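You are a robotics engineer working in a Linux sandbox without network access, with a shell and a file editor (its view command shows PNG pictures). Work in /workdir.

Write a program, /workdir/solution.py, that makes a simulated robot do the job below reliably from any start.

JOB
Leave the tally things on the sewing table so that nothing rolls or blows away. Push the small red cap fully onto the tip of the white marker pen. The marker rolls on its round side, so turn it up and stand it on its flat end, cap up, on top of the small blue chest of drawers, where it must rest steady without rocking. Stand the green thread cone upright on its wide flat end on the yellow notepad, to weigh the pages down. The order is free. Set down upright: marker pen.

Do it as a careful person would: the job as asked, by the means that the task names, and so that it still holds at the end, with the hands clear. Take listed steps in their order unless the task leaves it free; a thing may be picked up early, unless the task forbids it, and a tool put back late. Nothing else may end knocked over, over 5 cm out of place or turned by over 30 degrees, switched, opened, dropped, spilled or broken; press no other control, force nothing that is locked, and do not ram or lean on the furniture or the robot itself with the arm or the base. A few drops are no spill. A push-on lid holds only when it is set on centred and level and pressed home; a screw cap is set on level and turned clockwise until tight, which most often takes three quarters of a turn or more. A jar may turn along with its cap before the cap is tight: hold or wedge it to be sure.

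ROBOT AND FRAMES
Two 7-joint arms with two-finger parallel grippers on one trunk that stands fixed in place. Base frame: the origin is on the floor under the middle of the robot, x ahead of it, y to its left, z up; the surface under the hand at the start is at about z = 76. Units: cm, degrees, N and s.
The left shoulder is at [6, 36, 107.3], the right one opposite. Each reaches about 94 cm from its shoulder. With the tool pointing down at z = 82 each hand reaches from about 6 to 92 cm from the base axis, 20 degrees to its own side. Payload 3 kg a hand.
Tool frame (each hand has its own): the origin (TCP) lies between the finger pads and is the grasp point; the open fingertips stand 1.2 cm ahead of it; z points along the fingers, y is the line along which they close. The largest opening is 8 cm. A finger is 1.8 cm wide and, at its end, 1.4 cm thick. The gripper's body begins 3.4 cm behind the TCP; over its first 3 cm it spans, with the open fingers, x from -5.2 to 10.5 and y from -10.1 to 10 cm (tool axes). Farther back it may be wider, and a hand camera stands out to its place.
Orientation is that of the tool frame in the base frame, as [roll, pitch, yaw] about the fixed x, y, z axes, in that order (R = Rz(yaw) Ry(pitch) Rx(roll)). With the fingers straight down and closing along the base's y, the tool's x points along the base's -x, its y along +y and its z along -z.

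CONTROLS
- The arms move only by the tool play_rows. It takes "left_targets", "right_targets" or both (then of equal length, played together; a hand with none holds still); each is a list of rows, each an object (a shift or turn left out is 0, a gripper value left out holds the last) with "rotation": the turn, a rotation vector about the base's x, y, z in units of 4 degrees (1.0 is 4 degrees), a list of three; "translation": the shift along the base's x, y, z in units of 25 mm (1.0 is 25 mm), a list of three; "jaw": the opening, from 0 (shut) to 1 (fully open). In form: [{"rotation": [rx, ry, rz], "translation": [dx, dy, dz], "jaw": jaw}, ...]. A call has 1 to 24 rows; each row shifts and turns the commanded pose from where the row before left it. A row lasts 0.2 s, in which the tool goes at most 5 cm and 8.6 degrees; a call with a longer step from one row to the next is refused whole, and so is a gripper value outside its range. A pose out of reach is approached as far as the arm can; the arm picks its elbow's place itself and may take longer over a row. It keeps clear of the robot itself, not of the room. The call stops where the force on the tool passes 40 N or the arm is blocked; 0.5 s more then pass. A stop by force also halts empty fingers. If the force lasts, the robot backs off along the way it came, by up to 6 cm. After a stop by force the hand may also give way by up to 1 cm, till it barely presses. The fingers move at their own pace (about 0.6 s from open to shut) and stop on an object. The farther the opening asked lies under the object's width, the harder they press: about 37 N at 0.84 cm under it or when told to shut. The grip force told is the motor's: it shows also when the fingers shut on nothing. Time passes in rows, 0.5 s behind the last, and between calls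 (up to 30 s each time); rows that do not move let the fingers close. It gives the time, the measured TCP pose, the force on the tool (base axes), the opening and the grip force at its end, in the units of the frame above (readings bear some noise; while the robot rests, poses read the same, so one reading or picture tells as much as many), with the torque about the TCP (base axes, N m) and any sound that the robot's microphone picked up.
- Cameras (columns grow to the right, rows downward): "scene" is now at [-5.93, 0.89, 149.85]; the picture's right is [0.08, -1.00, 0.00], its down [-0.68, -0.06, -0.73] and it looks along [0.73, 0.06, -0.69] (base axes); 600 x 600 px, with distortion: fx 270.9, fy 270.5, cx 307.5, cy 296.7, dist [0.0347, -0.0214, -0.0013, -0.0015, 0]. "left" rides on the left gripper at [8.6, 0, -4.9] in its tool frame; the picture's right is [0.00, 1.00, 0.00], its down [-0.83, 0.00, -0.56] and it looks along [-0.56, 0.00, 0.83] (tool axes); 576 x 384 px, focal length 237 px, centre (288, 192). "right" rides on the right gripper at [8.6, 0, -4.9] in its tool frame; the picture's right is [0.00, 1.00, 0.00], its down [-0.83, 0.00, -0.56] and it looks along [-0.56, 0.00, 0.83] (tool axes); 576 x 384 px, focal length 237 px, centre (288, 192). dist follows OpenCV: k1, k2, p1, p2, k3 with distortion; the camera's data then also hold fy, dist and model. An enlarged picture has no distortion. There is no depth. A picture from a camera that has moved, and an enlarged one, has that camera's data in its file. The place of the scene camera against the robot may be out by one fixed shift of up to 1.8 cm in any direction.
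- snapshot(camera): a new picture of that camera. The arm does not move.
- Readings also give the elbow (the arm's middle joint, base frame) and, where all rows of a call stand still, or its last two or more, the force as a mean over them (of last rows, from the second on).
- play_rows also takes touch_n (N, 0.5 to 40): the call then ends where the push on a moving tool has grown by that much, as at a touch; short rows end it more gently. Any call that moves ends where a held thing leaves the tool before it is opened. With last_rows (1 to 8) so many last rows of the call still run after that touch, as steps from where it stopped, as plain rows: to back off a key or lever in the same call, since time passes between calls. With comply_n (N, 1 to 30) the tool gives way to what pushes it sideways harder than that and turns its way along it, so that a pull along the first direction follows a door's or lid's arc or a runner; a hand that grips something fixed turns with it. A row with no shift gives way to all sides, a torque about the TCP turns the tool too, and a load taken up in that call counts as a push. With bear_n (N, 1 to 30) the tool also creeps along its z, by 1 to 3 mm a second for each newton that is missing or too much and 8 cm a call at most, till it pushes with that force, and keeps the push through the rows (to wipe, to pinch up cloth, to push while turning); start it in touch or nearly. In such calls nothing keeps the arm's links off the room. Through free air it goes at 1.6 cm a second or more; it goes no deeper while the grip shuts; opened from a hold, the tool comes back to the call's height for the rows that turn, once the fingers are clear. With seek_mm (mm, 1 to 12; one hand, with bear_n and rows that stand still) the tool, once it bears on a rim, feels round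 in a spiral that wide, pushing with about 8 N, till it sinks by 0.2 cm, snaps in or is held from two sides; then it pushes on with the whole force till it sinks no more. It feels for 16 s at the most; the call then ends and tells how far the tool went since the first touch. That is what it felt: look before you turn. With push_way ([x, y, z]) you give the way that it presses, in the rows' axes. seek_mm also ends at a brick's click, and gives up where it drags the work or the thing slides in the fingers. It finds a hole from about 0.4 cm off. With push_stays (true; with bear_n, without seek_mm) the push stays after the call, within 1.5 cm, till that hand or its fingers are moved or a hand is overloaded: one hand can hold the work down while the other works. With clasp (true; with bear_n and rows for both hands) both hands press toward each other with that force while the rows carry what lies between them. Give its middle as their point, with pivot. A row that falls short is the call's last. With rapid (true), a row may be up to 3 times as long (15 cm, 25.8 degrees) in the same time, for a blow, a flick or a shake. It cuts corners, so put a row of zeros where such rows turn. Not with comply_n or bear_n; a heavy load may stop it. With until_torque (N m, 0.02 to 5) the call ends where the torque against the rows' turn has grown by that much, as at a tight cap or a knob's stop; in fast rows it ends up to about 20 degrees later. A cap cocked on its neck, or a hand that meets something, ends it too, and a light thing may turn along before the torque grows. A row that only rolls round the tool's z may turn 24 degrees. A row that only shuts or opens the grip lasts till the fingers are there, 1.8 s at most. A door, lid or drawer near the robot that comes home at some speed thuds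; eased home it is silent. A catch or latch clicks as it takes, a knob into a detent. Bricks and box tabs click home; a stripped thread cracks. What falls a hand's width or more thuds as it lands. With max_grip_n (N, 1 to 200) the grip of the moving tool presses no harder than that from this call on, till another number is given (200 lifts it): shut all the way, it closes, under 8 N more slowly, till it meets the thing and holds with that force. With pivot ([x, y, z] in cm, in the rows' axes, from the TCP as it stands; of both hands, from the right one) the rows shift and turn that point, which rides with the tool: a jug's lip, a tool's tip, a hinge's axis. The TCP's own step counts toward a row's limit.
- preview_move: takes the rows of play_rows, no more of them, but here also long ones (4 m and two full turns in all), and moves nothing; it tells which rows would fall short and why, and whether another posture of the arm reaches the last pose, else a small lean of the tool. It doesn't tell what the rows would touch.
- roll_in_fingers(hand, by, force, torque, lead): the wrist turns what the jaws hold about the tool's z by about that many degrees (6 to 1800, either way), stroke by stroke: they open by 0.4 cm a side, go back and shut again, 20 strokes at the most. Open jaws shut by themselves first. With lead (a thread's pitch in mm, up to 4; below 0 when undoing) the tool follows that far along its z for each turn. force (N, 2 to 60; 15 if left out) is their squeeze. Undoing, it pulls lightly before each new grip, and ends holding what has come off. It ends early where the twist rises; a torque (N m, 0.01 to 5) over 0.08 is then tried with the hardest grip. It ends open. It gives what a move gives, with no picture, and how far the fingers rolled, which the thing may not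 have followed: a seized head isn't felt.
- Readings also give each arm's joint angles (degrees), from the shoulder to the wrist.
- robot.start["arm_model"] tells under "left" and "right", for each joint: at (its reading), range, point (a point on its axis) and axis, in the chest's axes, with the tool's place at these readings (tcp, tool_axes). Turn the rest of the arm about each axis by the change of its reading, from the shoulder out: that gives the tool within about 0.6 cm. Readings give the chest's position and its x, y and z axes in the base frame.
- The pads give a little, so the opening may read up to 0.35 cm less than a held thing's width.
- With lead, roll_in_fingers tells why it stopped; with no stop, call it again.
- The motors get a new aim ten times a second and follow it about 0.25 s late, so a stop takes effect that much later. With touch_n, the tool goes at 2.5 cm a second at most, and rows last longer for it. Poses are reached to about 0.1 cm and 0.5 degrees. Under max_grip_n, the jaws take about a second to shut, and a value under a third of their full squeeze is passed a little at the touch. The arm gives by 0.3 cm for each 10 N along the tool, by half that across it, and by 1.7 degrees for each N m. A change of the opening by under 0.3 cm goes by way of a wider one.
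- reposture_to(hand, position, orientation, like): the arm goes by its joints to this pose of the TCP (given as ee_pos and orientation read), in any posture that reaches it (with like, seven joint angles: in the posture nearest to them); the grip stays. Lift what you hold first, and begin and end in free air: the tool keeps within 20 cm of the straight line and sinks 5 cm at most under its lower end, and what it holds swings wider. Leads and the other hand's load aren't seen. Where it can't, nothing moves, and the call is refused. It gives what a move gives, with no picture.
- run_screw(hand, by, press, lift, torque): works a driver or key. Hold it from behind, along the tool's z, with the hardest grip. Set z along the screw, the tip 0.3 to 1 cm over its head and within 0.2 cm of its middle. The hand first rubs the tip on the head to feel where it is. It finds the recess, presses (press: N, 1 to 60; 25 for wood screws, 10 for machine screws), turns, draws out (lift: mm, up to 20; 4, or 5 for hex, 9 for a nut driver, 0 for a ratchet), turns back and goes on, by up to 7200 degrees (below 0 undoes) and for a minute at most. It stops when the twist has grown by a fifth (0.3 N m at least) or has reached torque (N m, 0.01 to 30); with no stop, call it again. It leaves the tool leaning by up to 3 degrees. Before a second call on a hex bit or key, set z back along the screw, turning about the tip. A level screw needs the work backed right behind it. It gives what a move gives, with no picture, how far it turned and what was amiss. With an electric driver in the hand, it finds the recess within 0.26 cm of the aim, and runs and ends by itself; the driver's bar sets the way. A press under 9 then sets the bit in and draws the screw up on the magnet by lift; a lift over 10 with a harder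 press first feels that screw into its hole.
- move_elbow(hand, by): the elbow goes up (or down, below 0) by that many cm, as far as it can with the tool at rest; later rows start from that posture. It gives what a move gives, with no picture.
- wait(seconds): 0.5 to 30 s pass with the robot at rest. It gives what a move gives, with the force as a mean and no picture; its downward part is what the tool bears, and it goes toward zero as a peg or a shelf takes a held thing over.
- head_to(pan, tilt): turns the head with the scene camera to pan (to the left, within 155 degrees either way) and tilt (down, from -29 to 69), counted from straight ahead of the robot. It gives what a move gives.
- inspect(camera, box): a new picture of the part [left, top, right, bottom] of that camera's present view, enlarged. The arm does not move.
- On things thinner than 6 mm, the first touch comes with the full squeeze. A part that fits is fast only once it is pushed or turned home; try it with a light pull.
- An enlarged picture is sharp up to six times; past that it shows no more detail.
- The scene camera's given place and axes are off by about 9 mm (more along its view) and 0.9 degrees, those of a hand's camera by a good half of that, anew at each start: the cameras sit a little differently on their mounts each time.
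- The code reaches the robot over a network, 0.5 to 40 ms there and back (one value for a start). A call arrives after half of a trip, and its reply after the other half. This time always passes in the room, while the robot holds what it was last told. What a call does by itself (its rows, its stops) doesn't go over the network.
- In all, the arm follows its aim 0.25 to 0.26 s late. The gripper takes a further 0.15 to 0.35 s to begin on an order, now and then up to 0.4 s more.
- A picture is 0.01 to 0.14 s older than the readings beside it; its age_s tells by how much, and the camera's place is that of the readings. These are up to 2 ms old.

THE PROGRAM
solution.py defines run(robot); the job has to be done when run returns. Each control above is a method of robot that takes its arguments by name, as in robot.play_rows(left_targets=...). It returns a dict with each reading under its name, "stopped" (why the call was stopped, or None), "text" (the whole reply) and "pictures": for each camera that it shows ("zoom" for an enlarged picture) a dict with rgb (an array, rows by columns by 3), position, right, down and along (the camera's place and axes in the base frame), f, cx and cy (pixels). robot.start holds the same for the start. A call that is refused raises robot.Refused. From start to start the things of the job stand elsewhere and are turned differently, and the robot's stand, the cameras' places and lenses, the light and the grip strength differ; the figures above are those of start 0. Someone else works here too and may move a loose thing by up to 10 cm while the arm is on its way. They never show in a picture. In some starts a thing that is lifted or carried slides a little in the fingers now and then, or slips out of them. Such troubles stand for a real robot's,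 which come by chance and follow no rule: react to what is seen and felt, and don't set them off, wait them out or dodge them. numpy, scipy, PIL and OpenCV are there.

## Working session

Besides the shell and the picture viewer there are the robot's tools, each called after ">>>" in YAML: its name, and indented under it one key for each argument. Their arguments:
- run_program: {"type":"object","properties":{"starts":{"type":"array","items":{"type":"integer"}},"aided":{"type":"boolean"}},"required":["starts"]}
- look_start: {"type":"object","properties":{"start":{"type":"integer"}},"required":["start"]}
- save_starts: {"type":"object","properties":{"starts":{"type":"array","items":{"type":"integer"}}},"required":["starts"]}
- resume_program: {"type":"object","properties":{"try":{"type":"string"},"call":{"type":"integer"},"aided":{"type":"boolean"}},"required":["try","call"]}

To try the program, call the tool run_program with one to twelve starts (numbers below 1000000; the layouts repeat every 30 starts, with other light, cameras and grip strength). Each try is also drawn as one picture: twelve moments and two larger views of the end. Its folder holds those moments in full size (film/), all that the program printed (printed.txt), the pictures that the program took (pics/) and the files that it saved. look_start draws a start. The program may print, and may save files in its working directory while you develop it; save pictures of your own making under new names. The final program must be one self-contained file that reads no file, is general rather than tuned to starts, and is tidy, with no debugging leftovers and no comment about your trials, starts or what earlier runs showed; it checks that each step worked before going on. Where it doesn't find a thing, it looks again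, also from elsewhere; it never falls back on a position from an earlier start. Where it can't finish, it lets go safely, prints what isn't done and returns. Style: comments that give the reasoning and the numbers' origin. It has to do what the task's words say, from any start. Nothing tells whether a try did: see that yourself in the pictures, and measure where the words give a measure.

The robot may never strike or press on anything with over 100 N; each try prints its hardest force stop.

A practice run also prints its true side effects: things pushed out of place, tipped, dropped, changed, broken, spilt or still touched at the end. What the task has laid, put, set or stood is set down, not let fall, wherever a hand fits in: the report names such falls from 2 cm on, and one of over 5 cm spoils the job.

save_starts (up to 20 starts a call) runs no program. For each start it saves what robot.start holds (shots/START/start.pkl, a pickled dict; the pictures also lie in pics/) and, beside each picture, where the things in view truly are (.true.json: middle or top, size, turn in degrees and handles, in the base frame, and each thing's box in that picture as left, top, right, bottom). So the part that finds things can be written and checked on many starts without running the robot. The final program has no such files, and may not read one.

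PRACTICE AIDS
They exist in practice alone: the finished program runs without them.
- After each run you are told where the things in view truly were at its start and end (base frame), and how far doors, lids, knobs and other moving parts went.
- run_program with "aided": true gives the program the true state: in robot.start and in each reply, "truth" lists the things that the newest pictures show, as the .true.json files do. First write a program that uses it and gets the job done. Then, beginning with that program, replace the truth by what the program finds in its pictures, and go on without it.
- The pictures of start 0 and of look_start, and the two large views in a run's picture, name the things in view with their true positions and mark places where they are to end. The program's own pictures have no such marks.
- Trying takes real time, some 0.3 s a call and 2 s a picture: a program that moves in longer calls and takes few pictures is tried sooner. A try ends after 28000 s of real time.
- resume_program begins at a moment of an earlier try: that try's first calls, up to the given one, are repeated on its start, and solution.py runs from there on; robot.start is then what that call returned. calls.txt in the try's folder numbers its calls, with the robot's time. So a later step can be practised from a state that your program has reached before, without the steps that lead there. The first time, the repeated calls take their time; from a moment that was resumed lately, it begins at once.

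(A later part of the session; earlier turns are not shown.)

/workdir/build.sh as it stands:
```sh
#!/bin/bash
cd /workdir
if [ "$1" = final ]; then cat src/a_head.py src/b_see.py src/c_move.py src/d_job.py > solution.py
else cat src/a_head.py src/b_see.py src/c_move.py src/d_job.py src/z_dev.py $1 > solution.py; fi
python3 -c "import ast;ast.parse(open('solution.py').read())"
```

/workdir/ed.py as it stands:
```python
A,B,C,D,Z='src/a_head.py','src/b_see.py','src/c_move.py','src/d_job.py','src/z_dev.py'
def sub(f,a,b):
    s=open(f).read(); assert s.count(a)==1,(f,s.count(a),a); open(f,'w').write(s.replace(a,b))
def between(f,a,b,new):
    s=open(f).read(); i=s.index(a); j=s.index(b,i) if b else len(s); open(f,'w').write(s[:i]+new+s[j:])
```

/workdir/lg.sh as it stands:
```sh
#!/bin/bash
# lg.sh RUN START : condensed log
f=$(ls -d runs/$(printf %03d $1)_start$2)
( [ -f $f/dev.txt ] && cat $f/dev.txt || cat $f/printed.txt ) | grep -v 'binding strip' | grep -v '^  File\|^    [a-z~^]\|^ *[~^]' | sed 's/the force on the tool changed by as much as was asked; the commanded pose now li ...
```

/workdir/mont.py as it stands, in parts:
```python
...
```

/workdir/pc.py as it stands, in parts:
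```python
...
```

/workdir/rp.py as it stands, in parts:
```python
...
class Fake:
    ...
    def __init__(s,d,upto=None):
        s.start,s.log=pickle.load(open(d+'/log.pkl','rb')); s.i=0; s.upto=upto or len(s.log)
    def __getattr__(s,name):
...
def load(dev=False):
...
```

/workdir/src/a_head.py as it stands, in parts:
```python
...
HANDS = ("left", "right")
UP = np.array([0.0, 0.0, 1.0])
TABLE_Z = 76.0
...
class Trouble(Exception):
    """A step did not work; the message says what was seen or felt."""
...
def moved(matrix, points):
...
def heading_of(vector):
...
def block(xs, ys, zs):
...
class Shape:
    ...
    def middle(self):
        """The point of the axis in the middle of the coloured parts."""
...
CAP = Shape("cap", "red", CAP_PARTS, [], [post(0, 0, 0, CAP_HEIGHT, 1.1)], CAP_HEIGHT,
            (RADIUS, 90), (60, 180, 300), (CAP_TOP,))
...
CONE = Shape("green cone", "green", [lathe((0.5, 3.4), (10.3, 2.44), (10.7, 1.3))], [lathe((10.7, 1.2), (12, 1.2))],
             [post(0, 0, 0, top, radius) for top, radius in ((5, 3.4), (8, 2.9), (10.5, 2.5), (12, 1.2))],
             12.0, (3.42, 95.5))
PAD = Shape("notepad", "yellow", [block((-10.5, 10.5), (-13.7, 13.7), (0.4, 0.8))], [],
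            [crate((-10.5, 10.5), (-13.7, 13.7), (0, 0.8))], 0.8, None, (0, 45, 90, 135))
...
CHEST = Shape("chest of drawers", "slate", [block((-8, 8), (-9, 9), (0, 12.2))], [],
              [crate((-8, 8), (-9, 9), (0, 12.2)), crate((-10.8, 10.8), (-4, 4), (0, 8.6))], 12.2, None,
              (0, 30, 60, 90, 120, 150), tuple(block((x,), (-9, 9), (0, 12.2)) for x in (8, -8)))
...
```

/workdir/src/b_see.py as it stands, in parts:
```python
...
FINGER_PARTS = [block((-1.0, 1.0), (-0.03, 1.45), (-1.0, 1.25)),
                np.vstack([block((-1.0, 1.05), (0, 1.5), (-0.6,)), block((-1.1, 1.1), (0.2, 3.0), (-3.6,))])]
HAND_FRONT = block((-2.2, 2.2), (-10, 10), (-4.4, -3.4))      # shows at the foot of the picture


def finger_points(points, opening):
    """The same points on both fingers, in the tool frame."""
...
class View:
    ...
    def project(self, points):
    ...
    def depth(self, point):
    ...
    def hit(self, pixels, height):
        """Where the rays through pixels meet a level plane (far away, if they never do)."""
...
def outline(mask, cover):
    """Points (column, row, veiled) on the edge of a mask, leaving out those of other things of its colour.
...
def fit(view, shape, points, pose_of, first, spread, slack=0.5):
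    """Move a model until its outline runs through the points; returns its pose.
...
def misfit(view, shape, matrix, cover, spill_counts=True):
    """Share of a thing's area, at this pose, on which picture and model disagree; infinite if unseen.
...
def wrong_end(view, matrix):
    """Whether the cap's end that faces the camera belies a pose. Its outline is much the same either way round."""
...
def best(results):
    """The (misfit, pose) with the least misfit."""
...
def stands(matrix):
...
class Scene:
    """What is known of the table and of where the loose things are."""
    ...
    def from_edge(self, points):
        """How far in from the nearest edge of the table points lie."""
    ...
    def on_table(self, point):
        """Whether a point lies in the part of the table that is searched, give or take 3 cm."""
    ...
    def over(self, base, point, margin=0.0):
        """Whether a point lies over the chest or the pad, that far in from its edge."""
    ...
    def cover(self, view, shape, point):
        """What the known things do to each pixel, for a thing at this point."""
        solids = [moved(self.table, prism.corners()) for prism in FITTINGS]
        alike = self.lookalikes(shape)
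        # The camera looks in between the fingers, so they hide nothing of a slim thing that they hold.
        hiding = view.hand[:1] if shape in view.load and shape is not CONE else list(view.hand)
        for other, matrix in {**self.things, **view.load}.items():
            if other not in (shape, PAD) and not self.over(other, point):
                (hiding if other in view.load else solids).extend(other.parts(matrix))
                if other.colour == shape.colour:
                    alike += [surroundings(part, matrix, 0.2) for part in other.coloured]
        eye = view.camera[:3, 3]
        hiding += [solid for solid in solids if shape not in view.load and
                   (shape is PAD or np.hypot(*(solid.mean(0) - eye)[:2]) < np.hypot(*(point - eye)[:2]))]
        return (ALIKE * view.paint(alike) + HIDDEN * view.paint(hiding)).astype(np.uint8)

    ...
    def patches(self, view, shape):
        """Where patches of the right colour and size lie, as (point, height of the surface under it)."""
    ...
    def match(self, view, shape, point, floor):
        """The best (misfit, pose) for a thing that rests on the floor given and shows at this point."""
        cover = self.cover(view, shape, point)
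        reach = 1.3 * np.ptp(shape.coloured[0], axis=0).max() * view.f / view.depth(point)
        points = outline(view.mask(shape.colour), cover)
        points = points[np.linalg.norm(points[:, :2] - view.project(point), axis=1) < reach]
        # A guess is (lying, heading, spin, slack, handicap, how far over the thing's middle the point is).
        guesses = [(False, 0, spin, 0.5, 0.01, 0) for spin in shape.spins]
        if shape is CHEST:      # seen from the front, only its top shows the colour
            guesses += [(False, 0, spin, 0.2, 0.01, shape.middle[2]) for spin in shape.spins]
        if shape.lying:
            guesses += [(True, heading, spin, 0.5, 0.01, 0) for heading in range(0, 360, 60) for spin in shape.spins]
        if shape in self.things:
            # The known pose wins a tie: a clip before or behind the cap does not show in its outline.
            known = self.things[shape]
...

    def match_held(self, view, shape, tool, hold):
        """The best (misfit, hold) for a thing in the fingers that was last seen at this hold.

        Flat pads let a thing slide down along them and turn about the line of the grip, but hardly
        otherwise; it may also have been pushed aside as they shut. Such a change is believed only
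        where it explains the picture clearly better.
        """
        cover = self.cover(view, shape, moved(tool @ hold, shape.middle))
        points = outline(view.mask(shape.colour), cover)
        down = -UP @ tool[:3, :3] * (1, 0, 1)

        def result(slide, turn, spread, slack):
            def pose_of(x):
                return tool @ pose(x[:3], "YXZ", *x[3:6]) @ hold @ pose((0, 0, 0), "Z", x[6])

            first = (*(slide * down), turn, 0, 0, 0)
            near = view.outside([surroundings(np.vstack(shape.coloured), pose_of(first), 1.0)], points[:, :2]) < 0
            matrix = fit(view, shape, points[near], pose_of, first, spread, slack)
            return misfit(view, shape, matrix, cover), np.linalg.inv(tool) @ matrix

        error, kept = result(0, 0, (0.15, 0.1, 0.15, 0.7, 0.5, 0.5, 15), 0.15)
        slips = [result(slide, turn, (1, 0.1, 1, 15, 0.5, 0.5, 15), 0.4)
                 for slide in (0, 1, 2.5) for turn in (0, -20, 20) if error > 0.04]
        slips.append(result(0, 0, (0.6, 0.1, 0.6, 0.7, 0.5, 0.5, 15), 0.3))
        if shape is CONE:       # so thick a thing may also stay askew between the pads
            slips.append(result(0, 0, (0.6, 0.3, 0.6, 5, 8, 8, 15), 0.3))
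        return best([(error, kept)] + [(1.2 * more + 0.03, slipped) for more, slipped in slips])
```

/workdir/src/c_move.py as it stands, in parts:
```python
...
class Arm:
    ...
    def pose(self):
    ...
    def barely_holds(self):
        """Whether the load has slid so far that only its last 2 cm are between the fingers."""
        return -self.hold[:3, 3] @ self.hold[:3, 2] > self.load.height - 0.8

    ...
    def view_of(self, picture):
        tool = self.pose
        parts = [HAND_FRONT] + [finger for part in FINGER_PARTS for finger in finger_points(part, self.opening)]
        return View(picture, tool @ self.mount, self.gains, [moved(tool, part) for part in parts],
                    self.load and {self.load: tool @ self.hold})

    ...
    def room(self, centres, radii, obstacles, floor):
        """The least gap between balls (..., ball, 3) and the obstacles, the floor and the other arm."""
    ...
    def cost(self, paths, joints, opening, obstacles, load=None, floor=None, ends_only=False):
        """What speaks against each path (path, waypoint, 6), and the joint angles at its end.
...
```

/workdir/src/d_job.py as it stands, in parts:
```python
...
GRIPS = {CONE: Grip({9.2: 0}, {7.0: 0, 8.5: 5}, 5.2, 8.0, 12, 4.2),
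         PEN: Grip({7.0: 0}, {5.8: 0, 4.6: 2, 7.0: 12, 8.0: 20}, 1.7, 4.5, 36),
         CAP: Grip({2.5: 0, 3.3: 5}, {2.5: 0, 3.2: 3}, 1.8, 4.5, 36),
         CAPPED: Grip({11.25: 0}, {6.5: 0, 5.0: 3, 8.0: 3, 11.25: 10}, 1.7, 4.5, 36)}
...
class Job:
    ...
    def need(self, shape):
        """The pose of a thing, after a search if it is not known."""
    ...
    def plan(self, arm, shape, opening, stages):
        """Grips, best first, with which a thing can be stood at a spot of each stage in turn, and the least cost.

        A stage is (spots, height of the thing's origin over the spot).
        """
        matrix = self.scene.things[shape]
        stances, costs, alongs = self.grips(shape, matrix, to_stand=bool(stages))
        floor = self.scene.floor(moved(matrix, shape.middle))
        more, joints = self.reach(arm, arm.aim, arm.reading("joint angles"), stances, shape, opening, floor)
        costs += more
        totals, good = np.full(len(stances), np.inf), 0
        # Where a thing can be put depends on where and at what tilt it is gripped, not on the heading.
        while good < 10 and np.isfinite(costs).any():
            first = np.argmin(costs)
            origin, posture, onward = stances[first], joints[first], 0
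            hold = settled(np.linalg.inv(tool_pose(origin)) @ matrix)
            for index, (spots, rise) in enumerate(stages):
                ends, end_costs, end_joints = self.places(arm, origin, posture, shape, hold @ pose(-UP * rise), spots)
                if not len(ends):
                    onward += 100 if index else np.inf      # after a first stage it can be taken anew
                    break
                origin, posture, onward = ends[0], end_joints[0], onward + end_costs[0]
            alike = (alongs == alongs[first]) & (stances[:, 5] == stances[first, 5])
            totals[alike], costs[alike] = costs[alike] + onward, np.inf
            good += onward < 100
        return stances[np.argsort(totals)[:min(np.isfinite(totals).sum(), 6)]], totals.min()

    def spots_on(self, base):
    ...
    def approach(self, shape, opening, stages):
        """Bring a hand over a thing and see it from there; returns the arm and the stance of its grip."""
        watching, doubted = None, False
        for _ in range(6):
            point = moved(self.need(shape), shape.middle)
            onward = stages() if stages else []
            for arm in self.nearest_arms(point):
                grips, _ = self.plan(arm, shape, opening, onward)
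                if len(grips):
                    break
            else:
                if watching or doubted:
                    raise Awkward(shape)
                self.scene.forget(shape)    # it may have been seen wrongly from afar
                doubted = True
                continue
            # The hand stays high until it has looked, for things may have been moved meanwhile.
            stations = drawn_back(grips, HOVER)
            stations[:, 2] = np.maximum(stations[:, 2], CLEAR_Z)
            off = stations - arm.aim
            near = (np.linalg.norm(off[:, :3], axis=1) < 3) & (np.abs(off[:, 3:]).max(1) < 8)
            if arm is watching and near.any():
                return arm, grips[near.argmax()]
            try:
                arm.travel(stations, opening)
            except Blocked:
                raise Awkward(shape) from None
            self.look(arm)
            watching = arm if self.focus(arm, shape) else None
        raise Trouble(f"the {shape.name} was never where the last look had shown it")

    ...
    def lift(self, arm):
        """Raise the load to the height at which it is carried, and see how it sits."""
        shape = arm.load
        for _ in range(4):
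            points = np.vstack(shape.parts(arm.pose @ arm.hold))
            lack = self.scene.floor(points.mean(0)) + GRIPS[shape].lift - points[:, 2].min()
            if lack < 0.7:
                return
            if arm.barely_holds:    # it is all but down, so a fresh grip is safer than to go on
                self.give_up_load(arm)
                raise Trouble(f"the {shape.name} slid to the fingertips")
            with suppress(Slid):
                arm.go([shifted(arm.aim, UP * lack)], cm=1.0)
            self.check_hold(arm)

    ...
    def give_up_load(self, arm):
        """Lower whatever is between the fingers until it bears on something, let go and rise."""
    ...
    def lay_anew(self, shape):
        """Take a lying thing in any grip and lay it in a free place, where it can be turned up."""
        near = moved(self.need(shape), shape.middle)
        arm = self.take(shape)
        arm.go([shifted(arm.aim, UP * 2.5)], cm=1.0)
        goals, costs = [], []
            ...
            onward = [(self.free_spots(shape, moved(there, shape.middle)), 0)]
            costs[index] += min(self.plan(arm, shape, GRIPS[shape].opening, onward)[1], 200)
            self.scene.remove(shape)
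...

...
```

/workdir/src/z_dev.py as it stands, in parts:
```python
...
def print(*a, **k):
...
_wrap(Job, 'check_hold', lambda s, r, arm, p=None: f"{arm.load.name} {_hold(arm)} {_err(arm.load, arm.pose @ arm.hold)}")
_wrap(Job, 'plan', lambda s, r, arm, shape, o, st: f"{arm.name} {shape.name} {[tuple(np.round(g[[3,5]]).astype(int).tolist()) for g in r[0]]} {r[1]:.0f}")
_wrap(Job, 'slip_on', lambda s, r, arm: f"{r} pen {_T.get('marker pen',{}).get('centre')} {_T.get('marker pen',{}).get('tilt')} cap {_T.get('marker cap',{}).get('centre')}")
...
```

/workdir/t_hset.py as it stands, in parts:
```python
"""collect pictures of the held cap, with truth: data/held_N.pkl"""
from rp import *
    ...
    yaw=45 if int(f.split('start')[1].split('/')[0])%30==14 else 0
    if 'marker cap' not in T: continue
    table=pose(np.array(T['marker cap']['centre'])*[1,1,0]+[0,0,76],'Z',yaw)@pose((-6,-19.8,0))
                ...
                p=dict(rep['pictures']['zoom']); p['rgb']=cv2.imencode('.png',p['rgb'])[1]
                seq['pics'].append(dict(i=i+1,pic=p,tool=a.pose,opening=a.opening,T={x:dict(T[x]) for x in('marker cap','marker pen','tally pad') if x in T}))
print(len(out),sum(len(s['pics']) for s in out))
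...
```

```bash
cd /workdir; export OMP_NUM_THREADS=1; cp -r src src_bak7; cat > e26.py <<'EOF'
from ed import *
sub(B,'''HAND_FRONT = block((-2.2, 2.2), (-10, 10), (-4.4, -3.4))      # shows at the foot of the picture
''','''HAND_FRONT = block((-2.2, 2.2), (-10, 10), (-4.4, -3.4))      # shows at the foot of the picture
PAD_SHADE = block((-0.3, 0.7), (-0.25, 0), (-1.0, 1.1))       # so close to a pad a held thing is black
''')
sub(B,'''        hiding = view.hand[:1] if shape''','''        hiding = view.hand[:3] if shape''')
sub(C,'''        parts = [HAND_FRONT] + [finger for part in FINGER_PARTS for finger in finger_points(part, self.opening)]
''','''        parts = [HAND_FRONT] + [both for part in [PAD_SHADE] + FINGER_PARTS for both in finger_points(part, self.opening)]
''')
EOF
python3 e26.py; python3 t_heval.py -v | grep 'S\|start87\|^low\|^tilted\|^slid'
```

```text
031_start58 30 S0.66,-0.21,-4(0.14) S0.65,-0.26,-4(0.09) S0.67,-0.33,2(0.10)
033_start87 -12 -0.03,0.04,0(0.10) -0.07,0.04,0(0.10) 0.00,0.03,0(0.11)
033_start90 30 S0.37,-0.21,-2(0.12)
030_start73 -12 0.12,-0.01,0(0.08) S-0.12,0.06,11(0.11)
031_start59 30 0.10,0.01,0(0.08) S0.02,0.07,1(0.11)
033_start80 15 S-0.04,0.06,-0(0.10) S0.01,0.05,-0(0.06) S-0.04,0.06,0(0.06) S-0.01,0.01,0(0.06)
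033_start87 30 S0.26,-0.13,-2(0.10)
030_start122 -12 0.14,0.00,0(0.06) S0.02,0.05,2(0.30) S0.04,0.02,2(0.23) S-0.02,0.08,-1(0.04) S-0.02,0.08,-1(inf) S-0.02,0.08,-1(inf) S-0.02,0.08,-1(inf)
032_start80 15 0.06,0.05,0(0.07) S0.03,0.02,-1(0.17) S0.09,-0.01,-0(0.11)
033_start87 0 0.01,-0.00,0(0.08) 0.02,-0.00,0(0.09) 0.01,0.05,0(0.09) -0.05,0.02,0(0.08) -0.07,0.11,0(0.08) -0.09,0.07,-0(0.08) -0.04,0.13,0(0.08) -0.06,0.11,1(0.08) -0.08,0.10,-0(0.08)
low 63 mean [0.03 0.   0.03 0.17 0.1 ] rms [0.07 0.04 0.05 0.33 0.1 ] max [0.19 0.09 0.14 0.8  0.14]
tilted 51 mean [0.1  0.   0.   0.14 0.08] rms [0.12 0.05 0.05 0.32 0.09] max [0.26 0.12 0.09 0.95 0.17]
slid 19 mean [ 0.13  0.01 -0.02  0.15   inf] rms [0.28 0.03 0.13 3.09  inf] max [ 0.67  0.05  0.33 11.44   inf]
```

```bash
cd /workdir; export OMP_NUM_THREADS=1; cp src_bak7/*.py src/; sed -i 's/(1.2 \* more + 0.03, slipped)/(1.2 * more + 0.06, slipped)/' src/b_see.py;  python3 t_heval.py -v | grep 'S\|start87\|^low\|^tilted\|^slid'; python3 pc.py 30 73 103 112
```

```text
031_start58 30 S0.12,0.07,0(0.13) S0.10,0.02,0(0.05) S0.13,-0.06,-0(0.05)
033_start87 -12 -0.05,0.06,0(0.09) -0.08,0.05,0(0.11) -0.01,0.05,0(0.11)
033_start90 30 S0.13,-0.06,-1(0.11)
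030_start73 -12 0.12,-0.01,0(0.05) S-0.17,0.11,10(0.12)
031_start59 30 0.09,0.02,0(0.03) S-0.38,0.30,4(0.13)
033_start80 15 S-0.11,0.10,1(0.08) S-0.05,0.09,1(0.05) S-0.11,0.09,-1(0.08) S-0.08,0.05,-1(0.10)
033_start87 30 S-0.03,0.03,0(0.10)
030_start122 -12 0.14,0.01,0(0.03) S0.01,0.08,2(0.29) S0.01,0.09,2(0.19) S-0.03,0.09,-0(0.02) S-0.03,0.09,-0(inf) S-0.03,0.09,-0(inf) S-0.03,0.09,-0(inf)
032_start80 15 0.05,0.06,0(0.04) S0.00,0.04,-1(0.17) S0.06,0.02,-0(0.09)
033_start87 0 -0.01,0.01,0(0.07) -0.01,0.02,0(0.10) -0.02,0.08,0(0.11) -0.09,0.05,0(0.10) -0.12,0.14,0(0.10) -0.15,0.11,0(0.09) -0.09,0.17,0(0.09) -0.11,0.16,1(0.09) -0.14,0.15,-0(0.05)
low 63 mean [0.01 0.01 0.04 0.19 0.09] rms [0.07 0.04 0.07 0.34 0.1 ] max [0.15 0.1  0.17 0.79 0.15]
tilted 51 mean [0.09 0.   0.01 0.14 0.05] rms [0.1  0.05 0.05 0.34 0.05] max [0.23 0.11 0.1  0.85 0.11]
slid 19 mean [-0.03  0.01  0.07  0.79   inf] rms [0.12 0.03 0.1  2.59  inf] max [0.38 0.05 0.3  9.91  inf]
```

View /workdir/pics/show.png

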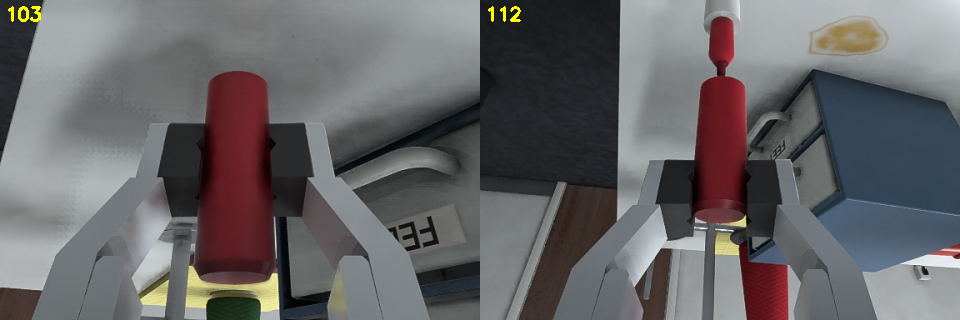

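```bash
cd /workdir; python3 pc.py 33 88 24 28 30 53 55 59; ./lg.sh 33 88 165 | grep 'green cone\|Setback\|MOVED' | tail -22
```

```text
 #206 focus 0.0s green cone False n/a
 #233 plan 2.9s right green cone [(-45, 45), (-60, 45), (-30, 45), (-75, 45), (-60, 60), (-75, 60)] 2
 #235 focus 0.0s green cone False n/a
 #262 plan 1.8s right green cone [(-45, 45), (-60, 45), (-30, 45), (-75, 45), (-60, 60), (-75, 60)] 2
 #264 focus 0.0s green cone False n/a
 #291 plan 1.8s right green cone [(-45, 45), (-60, 45), (-30, 45), (-75, 45), (-60, 60), (-75, 60)] 2
 #293 focus 0.0s green cone False n/a
 #320 plan 1.7s right green cone [(-45, 45), (-60, 45), (-30, 45), (-75, 45), (-60, 60), (-75, 60)] 2
 #322 focus 0.0s green cone False n/a
>> Setback: the green cone was never where the last look had shown it.
 #347 plan 3.2s right green cone [(215, -25), (215, -25), (215, -18), (203, -25), (215, -18), (227, -25)] 25
 #351 focus 0.3s green cone True [ 0.01 -0.29 -0.6 ] tilt 0.0/15 at [61.4, -29.6, 82.6]
 #351 plan 2.0s right green cone [(195, 0), (180, 0), (210, 0), (165, 0), (150, 0), (135, 0)] 3
 #354 focus 0.3s green cone True [ 0.82 0.11 -0.6 ] tilt 0.0/15 at [61.4, -29.6, 82.6]
 #354 plan 2.3s right green cone [(195, 0), (180, 0), (210, 0), (165, 0), (150, 0), (135, 0)] 2
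 #356 focus 0.5s green cone True [ 0.69 0.11 -0.6 ] tilt 0.0/15 at [61.4, -29.6, 82.6]
 #358 focus 0.3s green cone True [ 0.48 0.06 -0.6 ] tilt 0.0/15 at [61.4, -29.6, 82.6]
#365 check_hold 0.9s green cone along 8.65 off [-0.1 0.08 0.01] ang -4.1 -0.3 clipy 0.31 open 5.0 [0.46 0.05 0.22] tilt 4.3/15 at [61.5, -29.9, 86.2]
 #378 check_hold 1.0s green cone along 8.63 off [-0.08 0.12] ang -4.1 -0.4 clipy 0.34 open 5.0 [ 0.31 -0.31 0.25] tilt 0.1/10 at [72.9, -24.4, 86.6]
 #383 MOVED green thread cone [72.9, -24.4, 83.2] -103.0 -> [73.7, -25.1, 82.8] -104.0 tilt 0 t=551.2
 #387 focus 0.3s green cone True [-0.08 0.01] tilt 0.0/0 at [73.7, -25.1, 82.8]
>> Setback: the marker pen is no longer in the fingers.
```

View /workdir/pics/show.png

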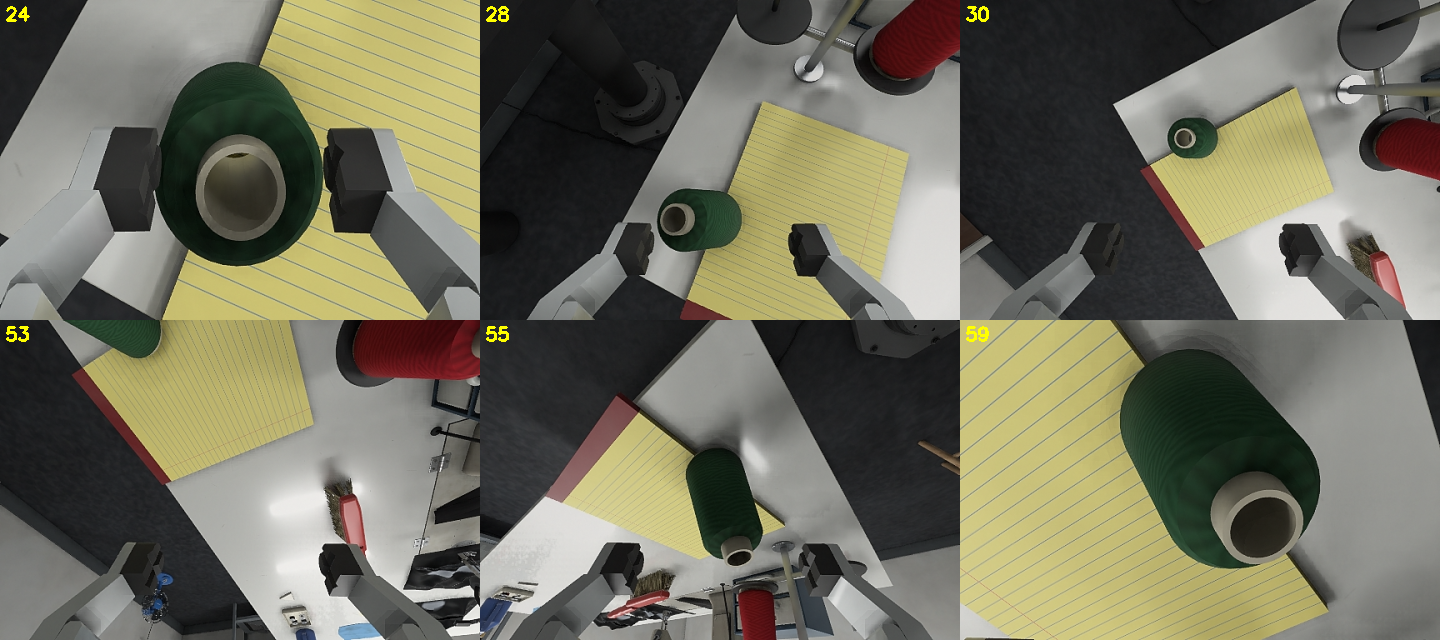

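```bash
cd /workdir; export OMP_NUM_THREADS=1; cp src_bak7/*.py src/; cat > e26.py <<'EOF'
from ed import *
sub(B,'''        return best([(error, kept)] + [(1.2 * more + 0.03, slipped) for more, slipped in slips])
''','''        return best(slips) if 1.2 * best(slips)[0] + 0.05 < error else (error, kept)
''')
between(B,"        # A guess is (lying, heading","    def match_held",'''        # A guess is (height of the origin, lean, heading, spin, slack, handicap, the point's height over the middle).
        guesses = [(floor, 0, 0, spin, 0.5, 0.01, 0) for spin in shape.spins]
        if shape is CHEST:      # seen from the front, only its top shows the colour
            guesses += [(floor, 0, 0, spin, 0.2, 0.01, shape.middle[2]) for spin in shape.spins]
        if shape is CONE and PAD in self.things:        # with its foot half on the pad it leans away from it
            away = heading_of(point - self.things[PAD][:3, 3])
            guesses += [(TABLE_Z + rise, lean, away, 0, 0.5, 0.04, 0) for rise, lean in ((0.5, 8), (0.9, 15))]
        if shape.lying:
            lying = (floor + shape.lying[0], shape.lying[1])
            guesses += [(*lying, heading, spin, 0.5, 0.01, 0) for heading in range(0, 360, 60) for spin in shape.spins]
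        if shape in self.things:
            # The known pose wins a tie: a clip before or behind the cap does not show in its outline.
            known = self.things[shape]
            if stands(known):
                guesses.append((floor, 0, 0, heading_of(known[:3, 0]), 0.15, 0, 0))
            else:
                guesses.append((*lying, heading_of(known[:3, 2]), heading_of(known[2, :2] * (-1, 1)), 0.15, 0, 0))
        results = []
        for origin, lean, heading, spin, slack, handicap, above in guesses if len(points) >= 10 else ():
            height = origin + shape.middle[2] * np.cos(np.radians(lean))
            at = view.hit(view.project(point), height + above)

            def pose_of(x):
                return pose((x[0], x[1], height), "ZYZ", x[2], lean, x[3]) @ pose(-shape.middle)

            if height > view.camera[2, 3] - 1:
                continue
            matrix = fit(view, shape, points, pose_of, (*at[:2], heading, spin), (5, 5, 40 if lean else 1e-3, 40), slack)
            if not stands(matrix):      # from afar it can look the same lying and standing; standing is the safer guess
                handicap += 0.002 * view.depth(at) + 0.06 * (shape is CAP and wrong_end(view, matrix))
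            elif lean and (self.over(PAD, matrix[:3, 3], 2) or not self.over(PAD, matrix[:3, 3], -4)):
                continue
            if self.on_table(moved(matrix, shape.middle)):
                results.append((misfit(view, shape, matrix, cover) + handicap, matrix))
        return best(results)

''')
sub(C,'''only its last 2 cm are between the fingers."""
        return -self.hold[:3, 3] @ self.hold[:3, 2] > self.load.height - 0.8''','''only its last 1.5 cm are between the fingers."""
        return -self.hold[:3, 3] @ self.hold[:3, 2] > self.load.height - 0.3''')
sub(D,'''                self.give_up_load(arm)
                raise Trouble(f"the {shape.name} slid to the fingertips")''','''                self.give_up_load(arm)
                self.tried.clear()      # the grip itself was a good one
                raise Trouble(f"the {shape.name} slid to the fingertips")''')
sub(D,'''stage in turn, and the least cost.''','''stage in turn, and their costs.''')
sub(D,'''        return stances[np.argsort(totals)[:min(np.isfinite(totals).sum(), 6)]], totals.min()
''','''        order = np.argsort(totals)[:min(np.isfinite(totals).sum(), 6)]
        return stances[order], totals[order]
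''')
sub(D,'''        for _ in range(6):
            point = moved(self.need(shape), shape.middle)''','''        for looks in range(6):
            point = moved(self.need(shape), shape.middle)''')
sub(D,"grips, _ = self.plan(arm, shape, opening, onward)","grips, costs = self.plan(arm, shape, opening, onward)")
sub(D,'''            if arm is watching and near.any():
''','''            near &= costs <= costs[0] + 8 * looks       # at first only a grip about as good as the best will do
            if arm is watching and near.any():
''')
sub(D,"costs[index] += min(self.plan(arm, shape, GRIPS[shape].opening, onward)[1], 200)","costs[index] += self.plan(arm, shape, GRIPS[shape].opening, onward)[1].min(initial=200)")
sub(Z," {r[1]:.0f}\")"," {np.round(r[1])}\")")
EOF
python3 e26.py; ./build.sh; cat > t_lean.py <<'EOF'
"""the cone in all pictures of a run, with the pad and table from truth"""
from rp import *
np.set_printoptions(precision=2,suppress=True,linewidth=200)
m=load(); globals().update({k:v for k,v in m.__dict__.items() if not k.startswith('__')})
class Rb: Refused=KeyError
st,log=pickle.load(open(sys.argv[1]+'/log.pkl','rb')); r=Rb(); r.start=st; j=Job(r); j.survey if 0 else 0
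T={t['name']:t for t in st['truth']}
sc=Scene(pose(np.array(T['marker cap']['centre'])*[1,1,0]+[0,0,76])@pose((-6,-19.8,0))); t=T['tally pad']; sc.things[PAD]=pose((*t['centre'][:2],76),'Z',t['yaw'])
for i,(n,k,rep) in enumerate(log[:int(sys.argv[3])]):
    j.link.readings.update(rep)
    for t in rep.get('truth') or []: T[t['name']]=t
    if i<int(sys.argv[2]) or k.get('camera') not in HANDS: continue
    a=j.arms[HANDS.index(k['camera'])]; v=a.view_of(list(rep['pictures'].values())[0]); c=T['green thread cone']
    e,M=best([sc.match(v,CONE,*p) for p in sc.patches(v,CONE)])
    if M is not None: print(i+1,n,round(e,2),moved(M,UP*6)-c['centre'],round(np.degrees(np.arccos(M[2,2]))),c['tilt'],round(heading_of(M[:3,2])))
EOF
python3 t_lean.py runs/033_start88 26 100; python3 t_lean.py runs/033_start88 345 360; python3 t_lean.py runs/033_start88 0 14
```

```text
28 snapshot 0.16 [0.1  0.16 0.1 ] 15 15 -176
30 snapshot 0.18 [0.   0.24 0.1 ] 15 15 -174
33 snapshot 0.18 [-0.12  0.15  0.1 ] 15 15 -175
37 snapshot 0.19 [-0.04  0.28  0.1 ] 15 15 -173
43 snapshot 0.72 [ 0.48  1.41 -3.76] 96 15 111
49 snapshot 0.19 [0.01 0.29 0.1 ] 15 15 -173
51 snapshot 0.95 [ 0.6  -2.45 -2.96] 96 15 -100
53 snapshot 0.22 [ 0.39  0.32 -0.16] 8 15 144
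55 snapshot 0.11 [-0.06  0.13  0.1 ] 15 15 -171
56 inspect 0.08 [0.   0.14 0.1 ] 15 15 -173
58 snapshot 0.15 [-0.11  0.05  0.1 ] 15 15 -174
59 inspect 0.13 [-0.08 -0.06  0.1 ] 15 15 -175
61 snapshot 0.16 [-0.12  0.06  0.1 ] 15 15 -172
64 snapshot 0.19 [-0.16  0.2   0.1 ] 15 15 -175
68 snapshot 0.19 [-0.04  0.29  0.1 ] 15 15 -171
74 snapshot 0.74 [ 0.48  1.19 -3.76] 96 15 115
80 snapshot 0.2 [0.01 0.34 0.1 ] 15 15 -170
82 snapshot 0.92 [ 0.66 -2.32 -2.96] 96 15 -99
84 snapshot 0.41 [ 0.97 -0.03  0.2 ] 0 15 0
86 snapshot 0.13 [-0.08 -0.47  0.1 ] 15 15 179
88 snapshot 0.15 [0.   0.14 0.1 ] 15 15 -174
90 snapshot 0.16 [-0.12  0.1   0.1 ] 15 15 -172
93 snapshot 0.18 [-0.2   0.17  0.1 ] 15 15 -174
97 snapshot 0.19 [-0.06  0.26  0.1 ] 15 15 -172
347 snapshot 0.28 [ 0.45 -0.48 -2.96] 96 15 35
350 snapshot 0.07 [-0.17 -0.15  0.1 ] 15 15 -177
351 inspect 0.06 [-0.14 -0.19  0.1 ] 15 15 -176
353 snapshot 0.1 [-0.1  -0.07  0.1 ] 15 15 -177
354 inspect 0.09 [-0.01 -0.05  0.1 ] 15 15 -177
356 inspect 0.09 [-0.03 -0.06  0.1 ] 15 15 -177
358 inspect 0.06 [-0.18 -0.05  0.1 ] 15 15 -176
4 snapshot 0.12 [0.04 0.01 0.  ] 0 0 0
5 inspect 0.12 [-0.03 -0.03  0.  ] 0 0 0
7 inspect 0.09 [-0.01  0.05  0.  ] 0 0 0
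9 inspect 0.12 [-0.06  0.11  0.  ] 0 0 0
```

```bash
cd /workdir; cat > src/x_edge.py <<'EOF'

_sd = Job.set_down
def _set_edge(self, arm, spots):
    if arm.load is CONE and not _S.get('edged'):
        _S['edged'] = 1
        M = self.scene.things[PAD]; rng = np.random.default_rng(int(abs(M[0, 3]) * 1000))
        out = rng.uniform(0.6, 2.5)
        feet = [moved(M, (x, y, 0.8)) for x, y in ((10.5 + out, 0), (-10.5 - out, 0), (10.5 + out, 6), (-10.5 - out, -6), (10.5 + out, -6), (-10.5 - out, 6))]
        feet = [(f, f[0] / 5) for f in feet if self.scene.from_edge(f) > 6 and self.scene.room(f + 3 * UP, skip=(PAD, CONE)) > 7]
        print('edge', out, len(feet))
        if feet: return _sd(self, arm, lambda: feet)
    return _sd(self, arm, spots)
Job.set_down = _set_edge
Job.marker_step = lambda self: True
EOF
./build.sh src/x_edge.py
```

```text
(no output)
```

>>> run_program:
  starts: [88,85,84,91]
  aided: true

```text
start 88: the program ran to its end; ended at 89 s after 67 calls; force stops 0; side effects: none; picture: runs/034_start88/film.png
truly, at the start (base frame, cm): marker pen middle [61.9, 30.9, 76.9], turned 124.0 degrees; small parts chest middle [77.3, 14.7, 82.1], turned -88.0 degrees; green thread cone middle [55.8, -32.6, 82.0], turned -38.0 degrees; tally pad middle [73.4, -26.1, 76.4], turned -176.0 degrees; red thread cone middle [73.5, -4.0, 89.0], turned 180.0 degrees; marker cap middle [58.0, 19.8, 78.3], turned 180.0 degrees; upper parts drawer middle [77.3, 13.9, 83.7], slid to 0.0 (shut 0.0, open 11.0); handwheel middle [88.3, 19.5, 96.2], turned to 0.0 degrees (shut 0.0, open 360.0); lower parts drawer middle [77.3, 13.9, 77.9], slid to 0.0 (shut 0.0, open 11.0)
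truly, at the end (base frame, cm): marker pen middle [61.9, 30.9, 76.9], turned 124.0 degrees; small parts chest middle [77.3, 14.7, 82.1], turned -88.0 degrees; green thread cone middle [73.2, -24.9, 82.8], turned -68.0 degrees; tally pad middle [73.4, -26.1, 76.4], turned -176.0 degrees; red thread cone middle [73.5, -4.0, 89.0], turned 180.0 degrees; marker cap middle [58.0, 19.8, 78.3], turned 180.0 degrees; upper parts drawer middle [77.3, 13.9, 83.7], slid to 0.0 (shut 0.0, open 11.0); handwheel middle [88.3, 19.5, 96.2], turned to 0.0 degrees (shut 0.0, open 360.0); lower parts drawer middle [77.3, 13.9, 77.9], slid to 0.0 (shut 0.0, open 11.0)
truly, parts that move: upper parts drawer slides from 0 (shut) to 110 (open) mm: 0 at the start, 0 to 0 on the way, 0 at the end; handwheel turns from 0 (shut) to 360 (open) degrees: 0 at the start, 0 to 0 on the way, 0 at the end; lower parts drawer slides from 0 (shut) to 110 (open) mm: 0 at the start, 0 to 0 on the way, 0 at the end
edge 0.60935879439042 6
Setback: the green cone slid to the fingertips.
Done.
#17 SLIP green cone by [-2.73 -0.18  2.47] z [56.3, -31.9, 82.1] tilt 2 open 4.23 F 0.0 t=29.4

start 85: the program ran to its end; ended at 110 s after 89 calls; force stops 0; side effects: none; picture: runs/034_start85/film.png
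truly, at the start (base frame, cm): marker pen middle [66.9, 30.9, 76.9], turned 124.0 degrees; small parts chest middle [85.1, 29.2, 82.1], turned -170.0 degrees; green thread cone middle [62.2, -28.8, 82.0], turned -103.0 degrees; tally pad middle [83.0, -26.0, 76.4], turned -90.0 degrees; marker cap middle [63.0, 19.8, 78.3], turned 180.0 degrees; red thread cone middle [78.5, -4.0, 89.0], turned 180.0 degrees; upper parts drawer middle [84.4, 29.0, 83.7], slid to 0.0 (shut 0.0, open 11.0)
truly, at the end (base frame, cm): marker pen middle [66.9, 30.9, 76.9], turned 124.0 degrees; small parts chest middle [85.1, 29.2, 82.1], turned -170.0 degrees; green thread cone middle [82.3, -26.2, 82.8], turned -161.0 degrees; tally pad middle [83.0, -26.0, 76.4], turned -90.0 degrees; marker cap middle [63.0, 19.8, 78.3], turned 180.0 degrees; red thread cone middle [78.5, -4.0, 89.0], turned 180.0 degrees; upper parts drawer middle [84.4, 29.0, 83.7], slid to 0.0 (shut 0.0, open 11.0); lower parts drawer middle [84.4, 29.0, 77.9], slid to 0.0 (shut 0.0, open 11.0)
truly, parts that move: upper parts drawer slides from 0 (shut) to 110 (open) mm: 0 at the start, 0 to 0 on the way, 0 at the end; handwheel turns from 0 (shut) to 360 (open) degrees: 0 at the start, 0 to 0 on the way, 0 at the end; reverse lever turns from 0 (shut) to 25 (open) degrees: -0 at the start, -0 to -0 on the way, -0 at the end; lower parts drawer slides from 0 (shut) to 110 (open) mm: 0 at the start, 0 to 0 on the way, 0 at the end
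edge 1.1174220217101465 1
Done.
#3 MOVED green thread cone [62.2, -28.8, 82.0] -103.0 -> [63.6, -23.7, 82.0] -102.0 tilt 0 t=11.1

start 84: the program ran to its end; ended at 124 s after 94 calls; force stops 0; side effects: none; picture: runs/034_start84/film.png
truly, at the start (base frame, cm): marker pen middle [61.9, 30.9, 76.9], turned 124.0 degrees; small parts chest middle [81.3, 24.4, 82.1], turned 153.0 degrees; green thread cone middle [57.0, -34.8, 82.0], turned -105.0 degrees; tally pad middle [77.0, -24.8, 76.4], turned -16.0 degrees; marker cap middle [58.0, 19.8, 78.3], turned 180.0 degrees; upper parts drawer middle [80.7, 24.7, 83.7], slid to 0.0 (shut 0.0, open 11.0); handwheel middle [88.3, 19.5, 96.2], turned to 0.0 degrees (shut 0.0, open 360.0); red thread cone middle [73.5, -4.0, 89.0], turned 180.0 degrees; lower parts drawer middle [80.7, 24.7, 77.9], slid to 0.0 (shut 0.0, open 11.0); stitch length dial middle [96.5, 25.6, 92.8], turned to -15.0 degrees (shut -105.0, open 105.0); reverse lever middle [96.3, 26.0, 86.8], turned to -0.0 degrees (shut 0.0, open 25.0)
truly, at the end (base frame, cm): marker pen middle [61.9, 30.9, 76.9], turned 124.0 degrees; small parts chest middle [81.3, 24.4, 82.1], turned 153.0 degrees; green thread cone middle [76.6, -25.9, 82.8], turned -141.0 degrees; tally pad middle [77.0, -24.8, 76.4], turned -16.0 degrees; marker cap middle [58.0, 19.8, 78.3], turned 180.0 degrees; upper parts drawer middle [80.7, 24.7, 83.7], slid to 0.0 (shut 0.0, open 11.0); handwheel middle [88.3, 19.5, 96.2], turned to 0.0 degrees (shut 0.0, open 360.0); red thread cone middle [73.5, -4.0, 89.0], turned 180.0 degrees; lower parts drawer middle [80.7, 24.7, 77.9], slid to 0.0 (shut 0.0, open 11.0); stitch length dial middle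 [96.5, 25.6, 92.8], turned to -15.0 degrees (shut -105.0, open 105.0); reverse lever middle [96.3, 26.0, 86.8], turned to -0.0 degrees (shut 0.0, open 25.0)
truly, parts that move: upper parts drawer slides from 0 (shut) to 110 (open) mm: 0 at the start, 0 to 0 on the way, 0 at the end; handwheel turns from 0 (shut) to 360 (open) degrees: 0 at the start, 0 to 0 on the way, 0 at the end; lower parts drawer slides from 0 (shut) to 110 (open) mm: 0 at the start, 0 to 0 on the way, 0 at the end; stitch length dial turns from -105 (shut) to 105 (open) degrees: -15 at the start, -15 to -15 on the way, -15 at the end; reverse lever turns from 0 (shut) to 25 (open) degrees: -0 at the start, -0 to -0 on the way, -0 at the end
edge 1.56995979635621 5
Setback: the green cone is no longer in the fingers.
Done.
#55 SLIP green cone by [-3.44 -0.65  2.94] z [65.9, -27.9, 82.8] tilt 0 open 0.0 F 17.5 t=75.3

start 91: the program ran to its end; ended at 102 s after 80 calls; force stops 0; side effects: none; picture: runs/034_start91/film.png
truly, at the start (base frame, cm): marker pen middle [61.9, 30.9, 76.9], turned 124.0 degrees; small parts chest middle [78.5, 12.6, 82.1], turned 126.0 degrees; green thread cone middle [55.0, -27.3, 82.0], turned -87.0 degrees; tally pad middle [81.7, -22.1, 76.4], turned -177.0 degrees; handwheel middle [88.3, 19.5, 96.2], turned to 0.0 degrees (shut 0.0, open 360.0); speed dial middle [93.9, 23.5, 103.7], turned to 0.0 degrees (shut -90.0, open 90.0); bobbin winder latch middle [93.3, 16.9, 102.0], turned to -35.0 degrees (shut -35.0, open 10.0); red thread cone middle [73.5, -4.0, 89.0], turned 180.0 degrees; upper parts drawer middle [78.1, 13.2, 83.7], slid to 0.0 (shut 0.0, open 11.0); bobbin winder spindle middle [96.5, 17.4, 101.4],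 turned to 0.0 degrees (shut 0.0, open 360.0); marker cap middle [58.0, 19.8, 78.3], turned 180.0 degrees; stitch length dial middle [96.5, 25.6, 92.8], turned to -15.0 degrees (shut -105.0, open 105.0); lower parts drawer middle [78.1, 13.2, 77.9], slid to 0.0 (shut 0.0, open 11.0); reverse lever middle [96.3, 26.0, 86.8], turned to -0.0 degrees (shut 0.0, open 25.0)
truly, at the end (base frame, cm): marker pen middle [61.9, 30.9, 76.9], turned 124.0 degrees; small parts chest middle [78.5, 12.6, 82.1], turned 126.0 degrees; green thread cone middle [81.5, -21.1, 82.8], turned -129.0 degrees; tally pad middle [81.7, -22.1, 76.4], turned -177.0 degrees; handwheel middle [88.3, 19.5, 96.2], turned to 0.0 degrees (shut 0.0, open 360.0); speed dial middle [93.9, 23.5, 103.7], turned to 0.0 degrees (shut -90.0, open 90.0); bobbin winder latch middle [93.3, 16.9, 102.0], turned to -35.0 degrees (shut -35.0, open 10.0); upper parts drawer middle [78.1, 13.2, 83.7], slid to 0.0 (shut 0.0, open 11.0); bobbin winder spindle middle [96.5, 17.4, 101.4], turned to 0.0 degrees (shut 0.0, open 360.0); marker cap middle [58.0, 19.8, 78.3], turned 180.0 degrees; red thread cone middle [73.5, -4.0, 89.0], turned 180.0 degrees; stitch length dial middle [96.5, 25.6, 92.8], turned to -15.0 degrees (shut -105.0, open 105.0); lower parts drawer middle [78.1, 13.2, 77.9], slid to 0.0 (shut 0.0, open 11.0); reverse lever middle [96.3, 26.0, 86.8], turned to -0.0 degrees (shut 0.0, open 25.0)
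truly, parts that move: handwheel turns from 0 (shut) to 360 (open) degrees: 0 at the start, 0 to 0 on the way, 0 at the end; speed dial turns from -90 (shut) to 90 (open) degrees: 0 at the start, 0 to 0 on the way, 0 at the end; bobbin winder latch turns from -35 (shut) to 10 (open) degrees: -35 at the start, -35 to -35 on the way, -35 at the end; upper parts drawer slides from 0 (shut) to 110 (open) mm: 0 at the start, 0 to 0 on the way, 0 at the end; bobbin winder spindle turns from 0 (shut) to 360 (open) degrees: 0 at the start, 0 to 0 on the way, 0 at the end; stitch length dial turns from -105 (shut) to 105 (open) degrees: -15 at the start, -15 to -15 on the way, -15 at the end; lower parts drawer slides from 0 (shut) to 110 (open) mm: 0 at the start, 0 to 0 on the way, 0 at the end; reverse lever turns from 0 (shut) to 25 (open) degrees: -0 at the start, -0 to -0 on the way, -0 at the end
edge 1.617141227206139 6
Done.
#5 MOVED green thread cone [55.0, -27.3, 82.0] -87.0 -> [60.8, -27.8, 82.0] -88.0 tilt 0 t=12.9
```

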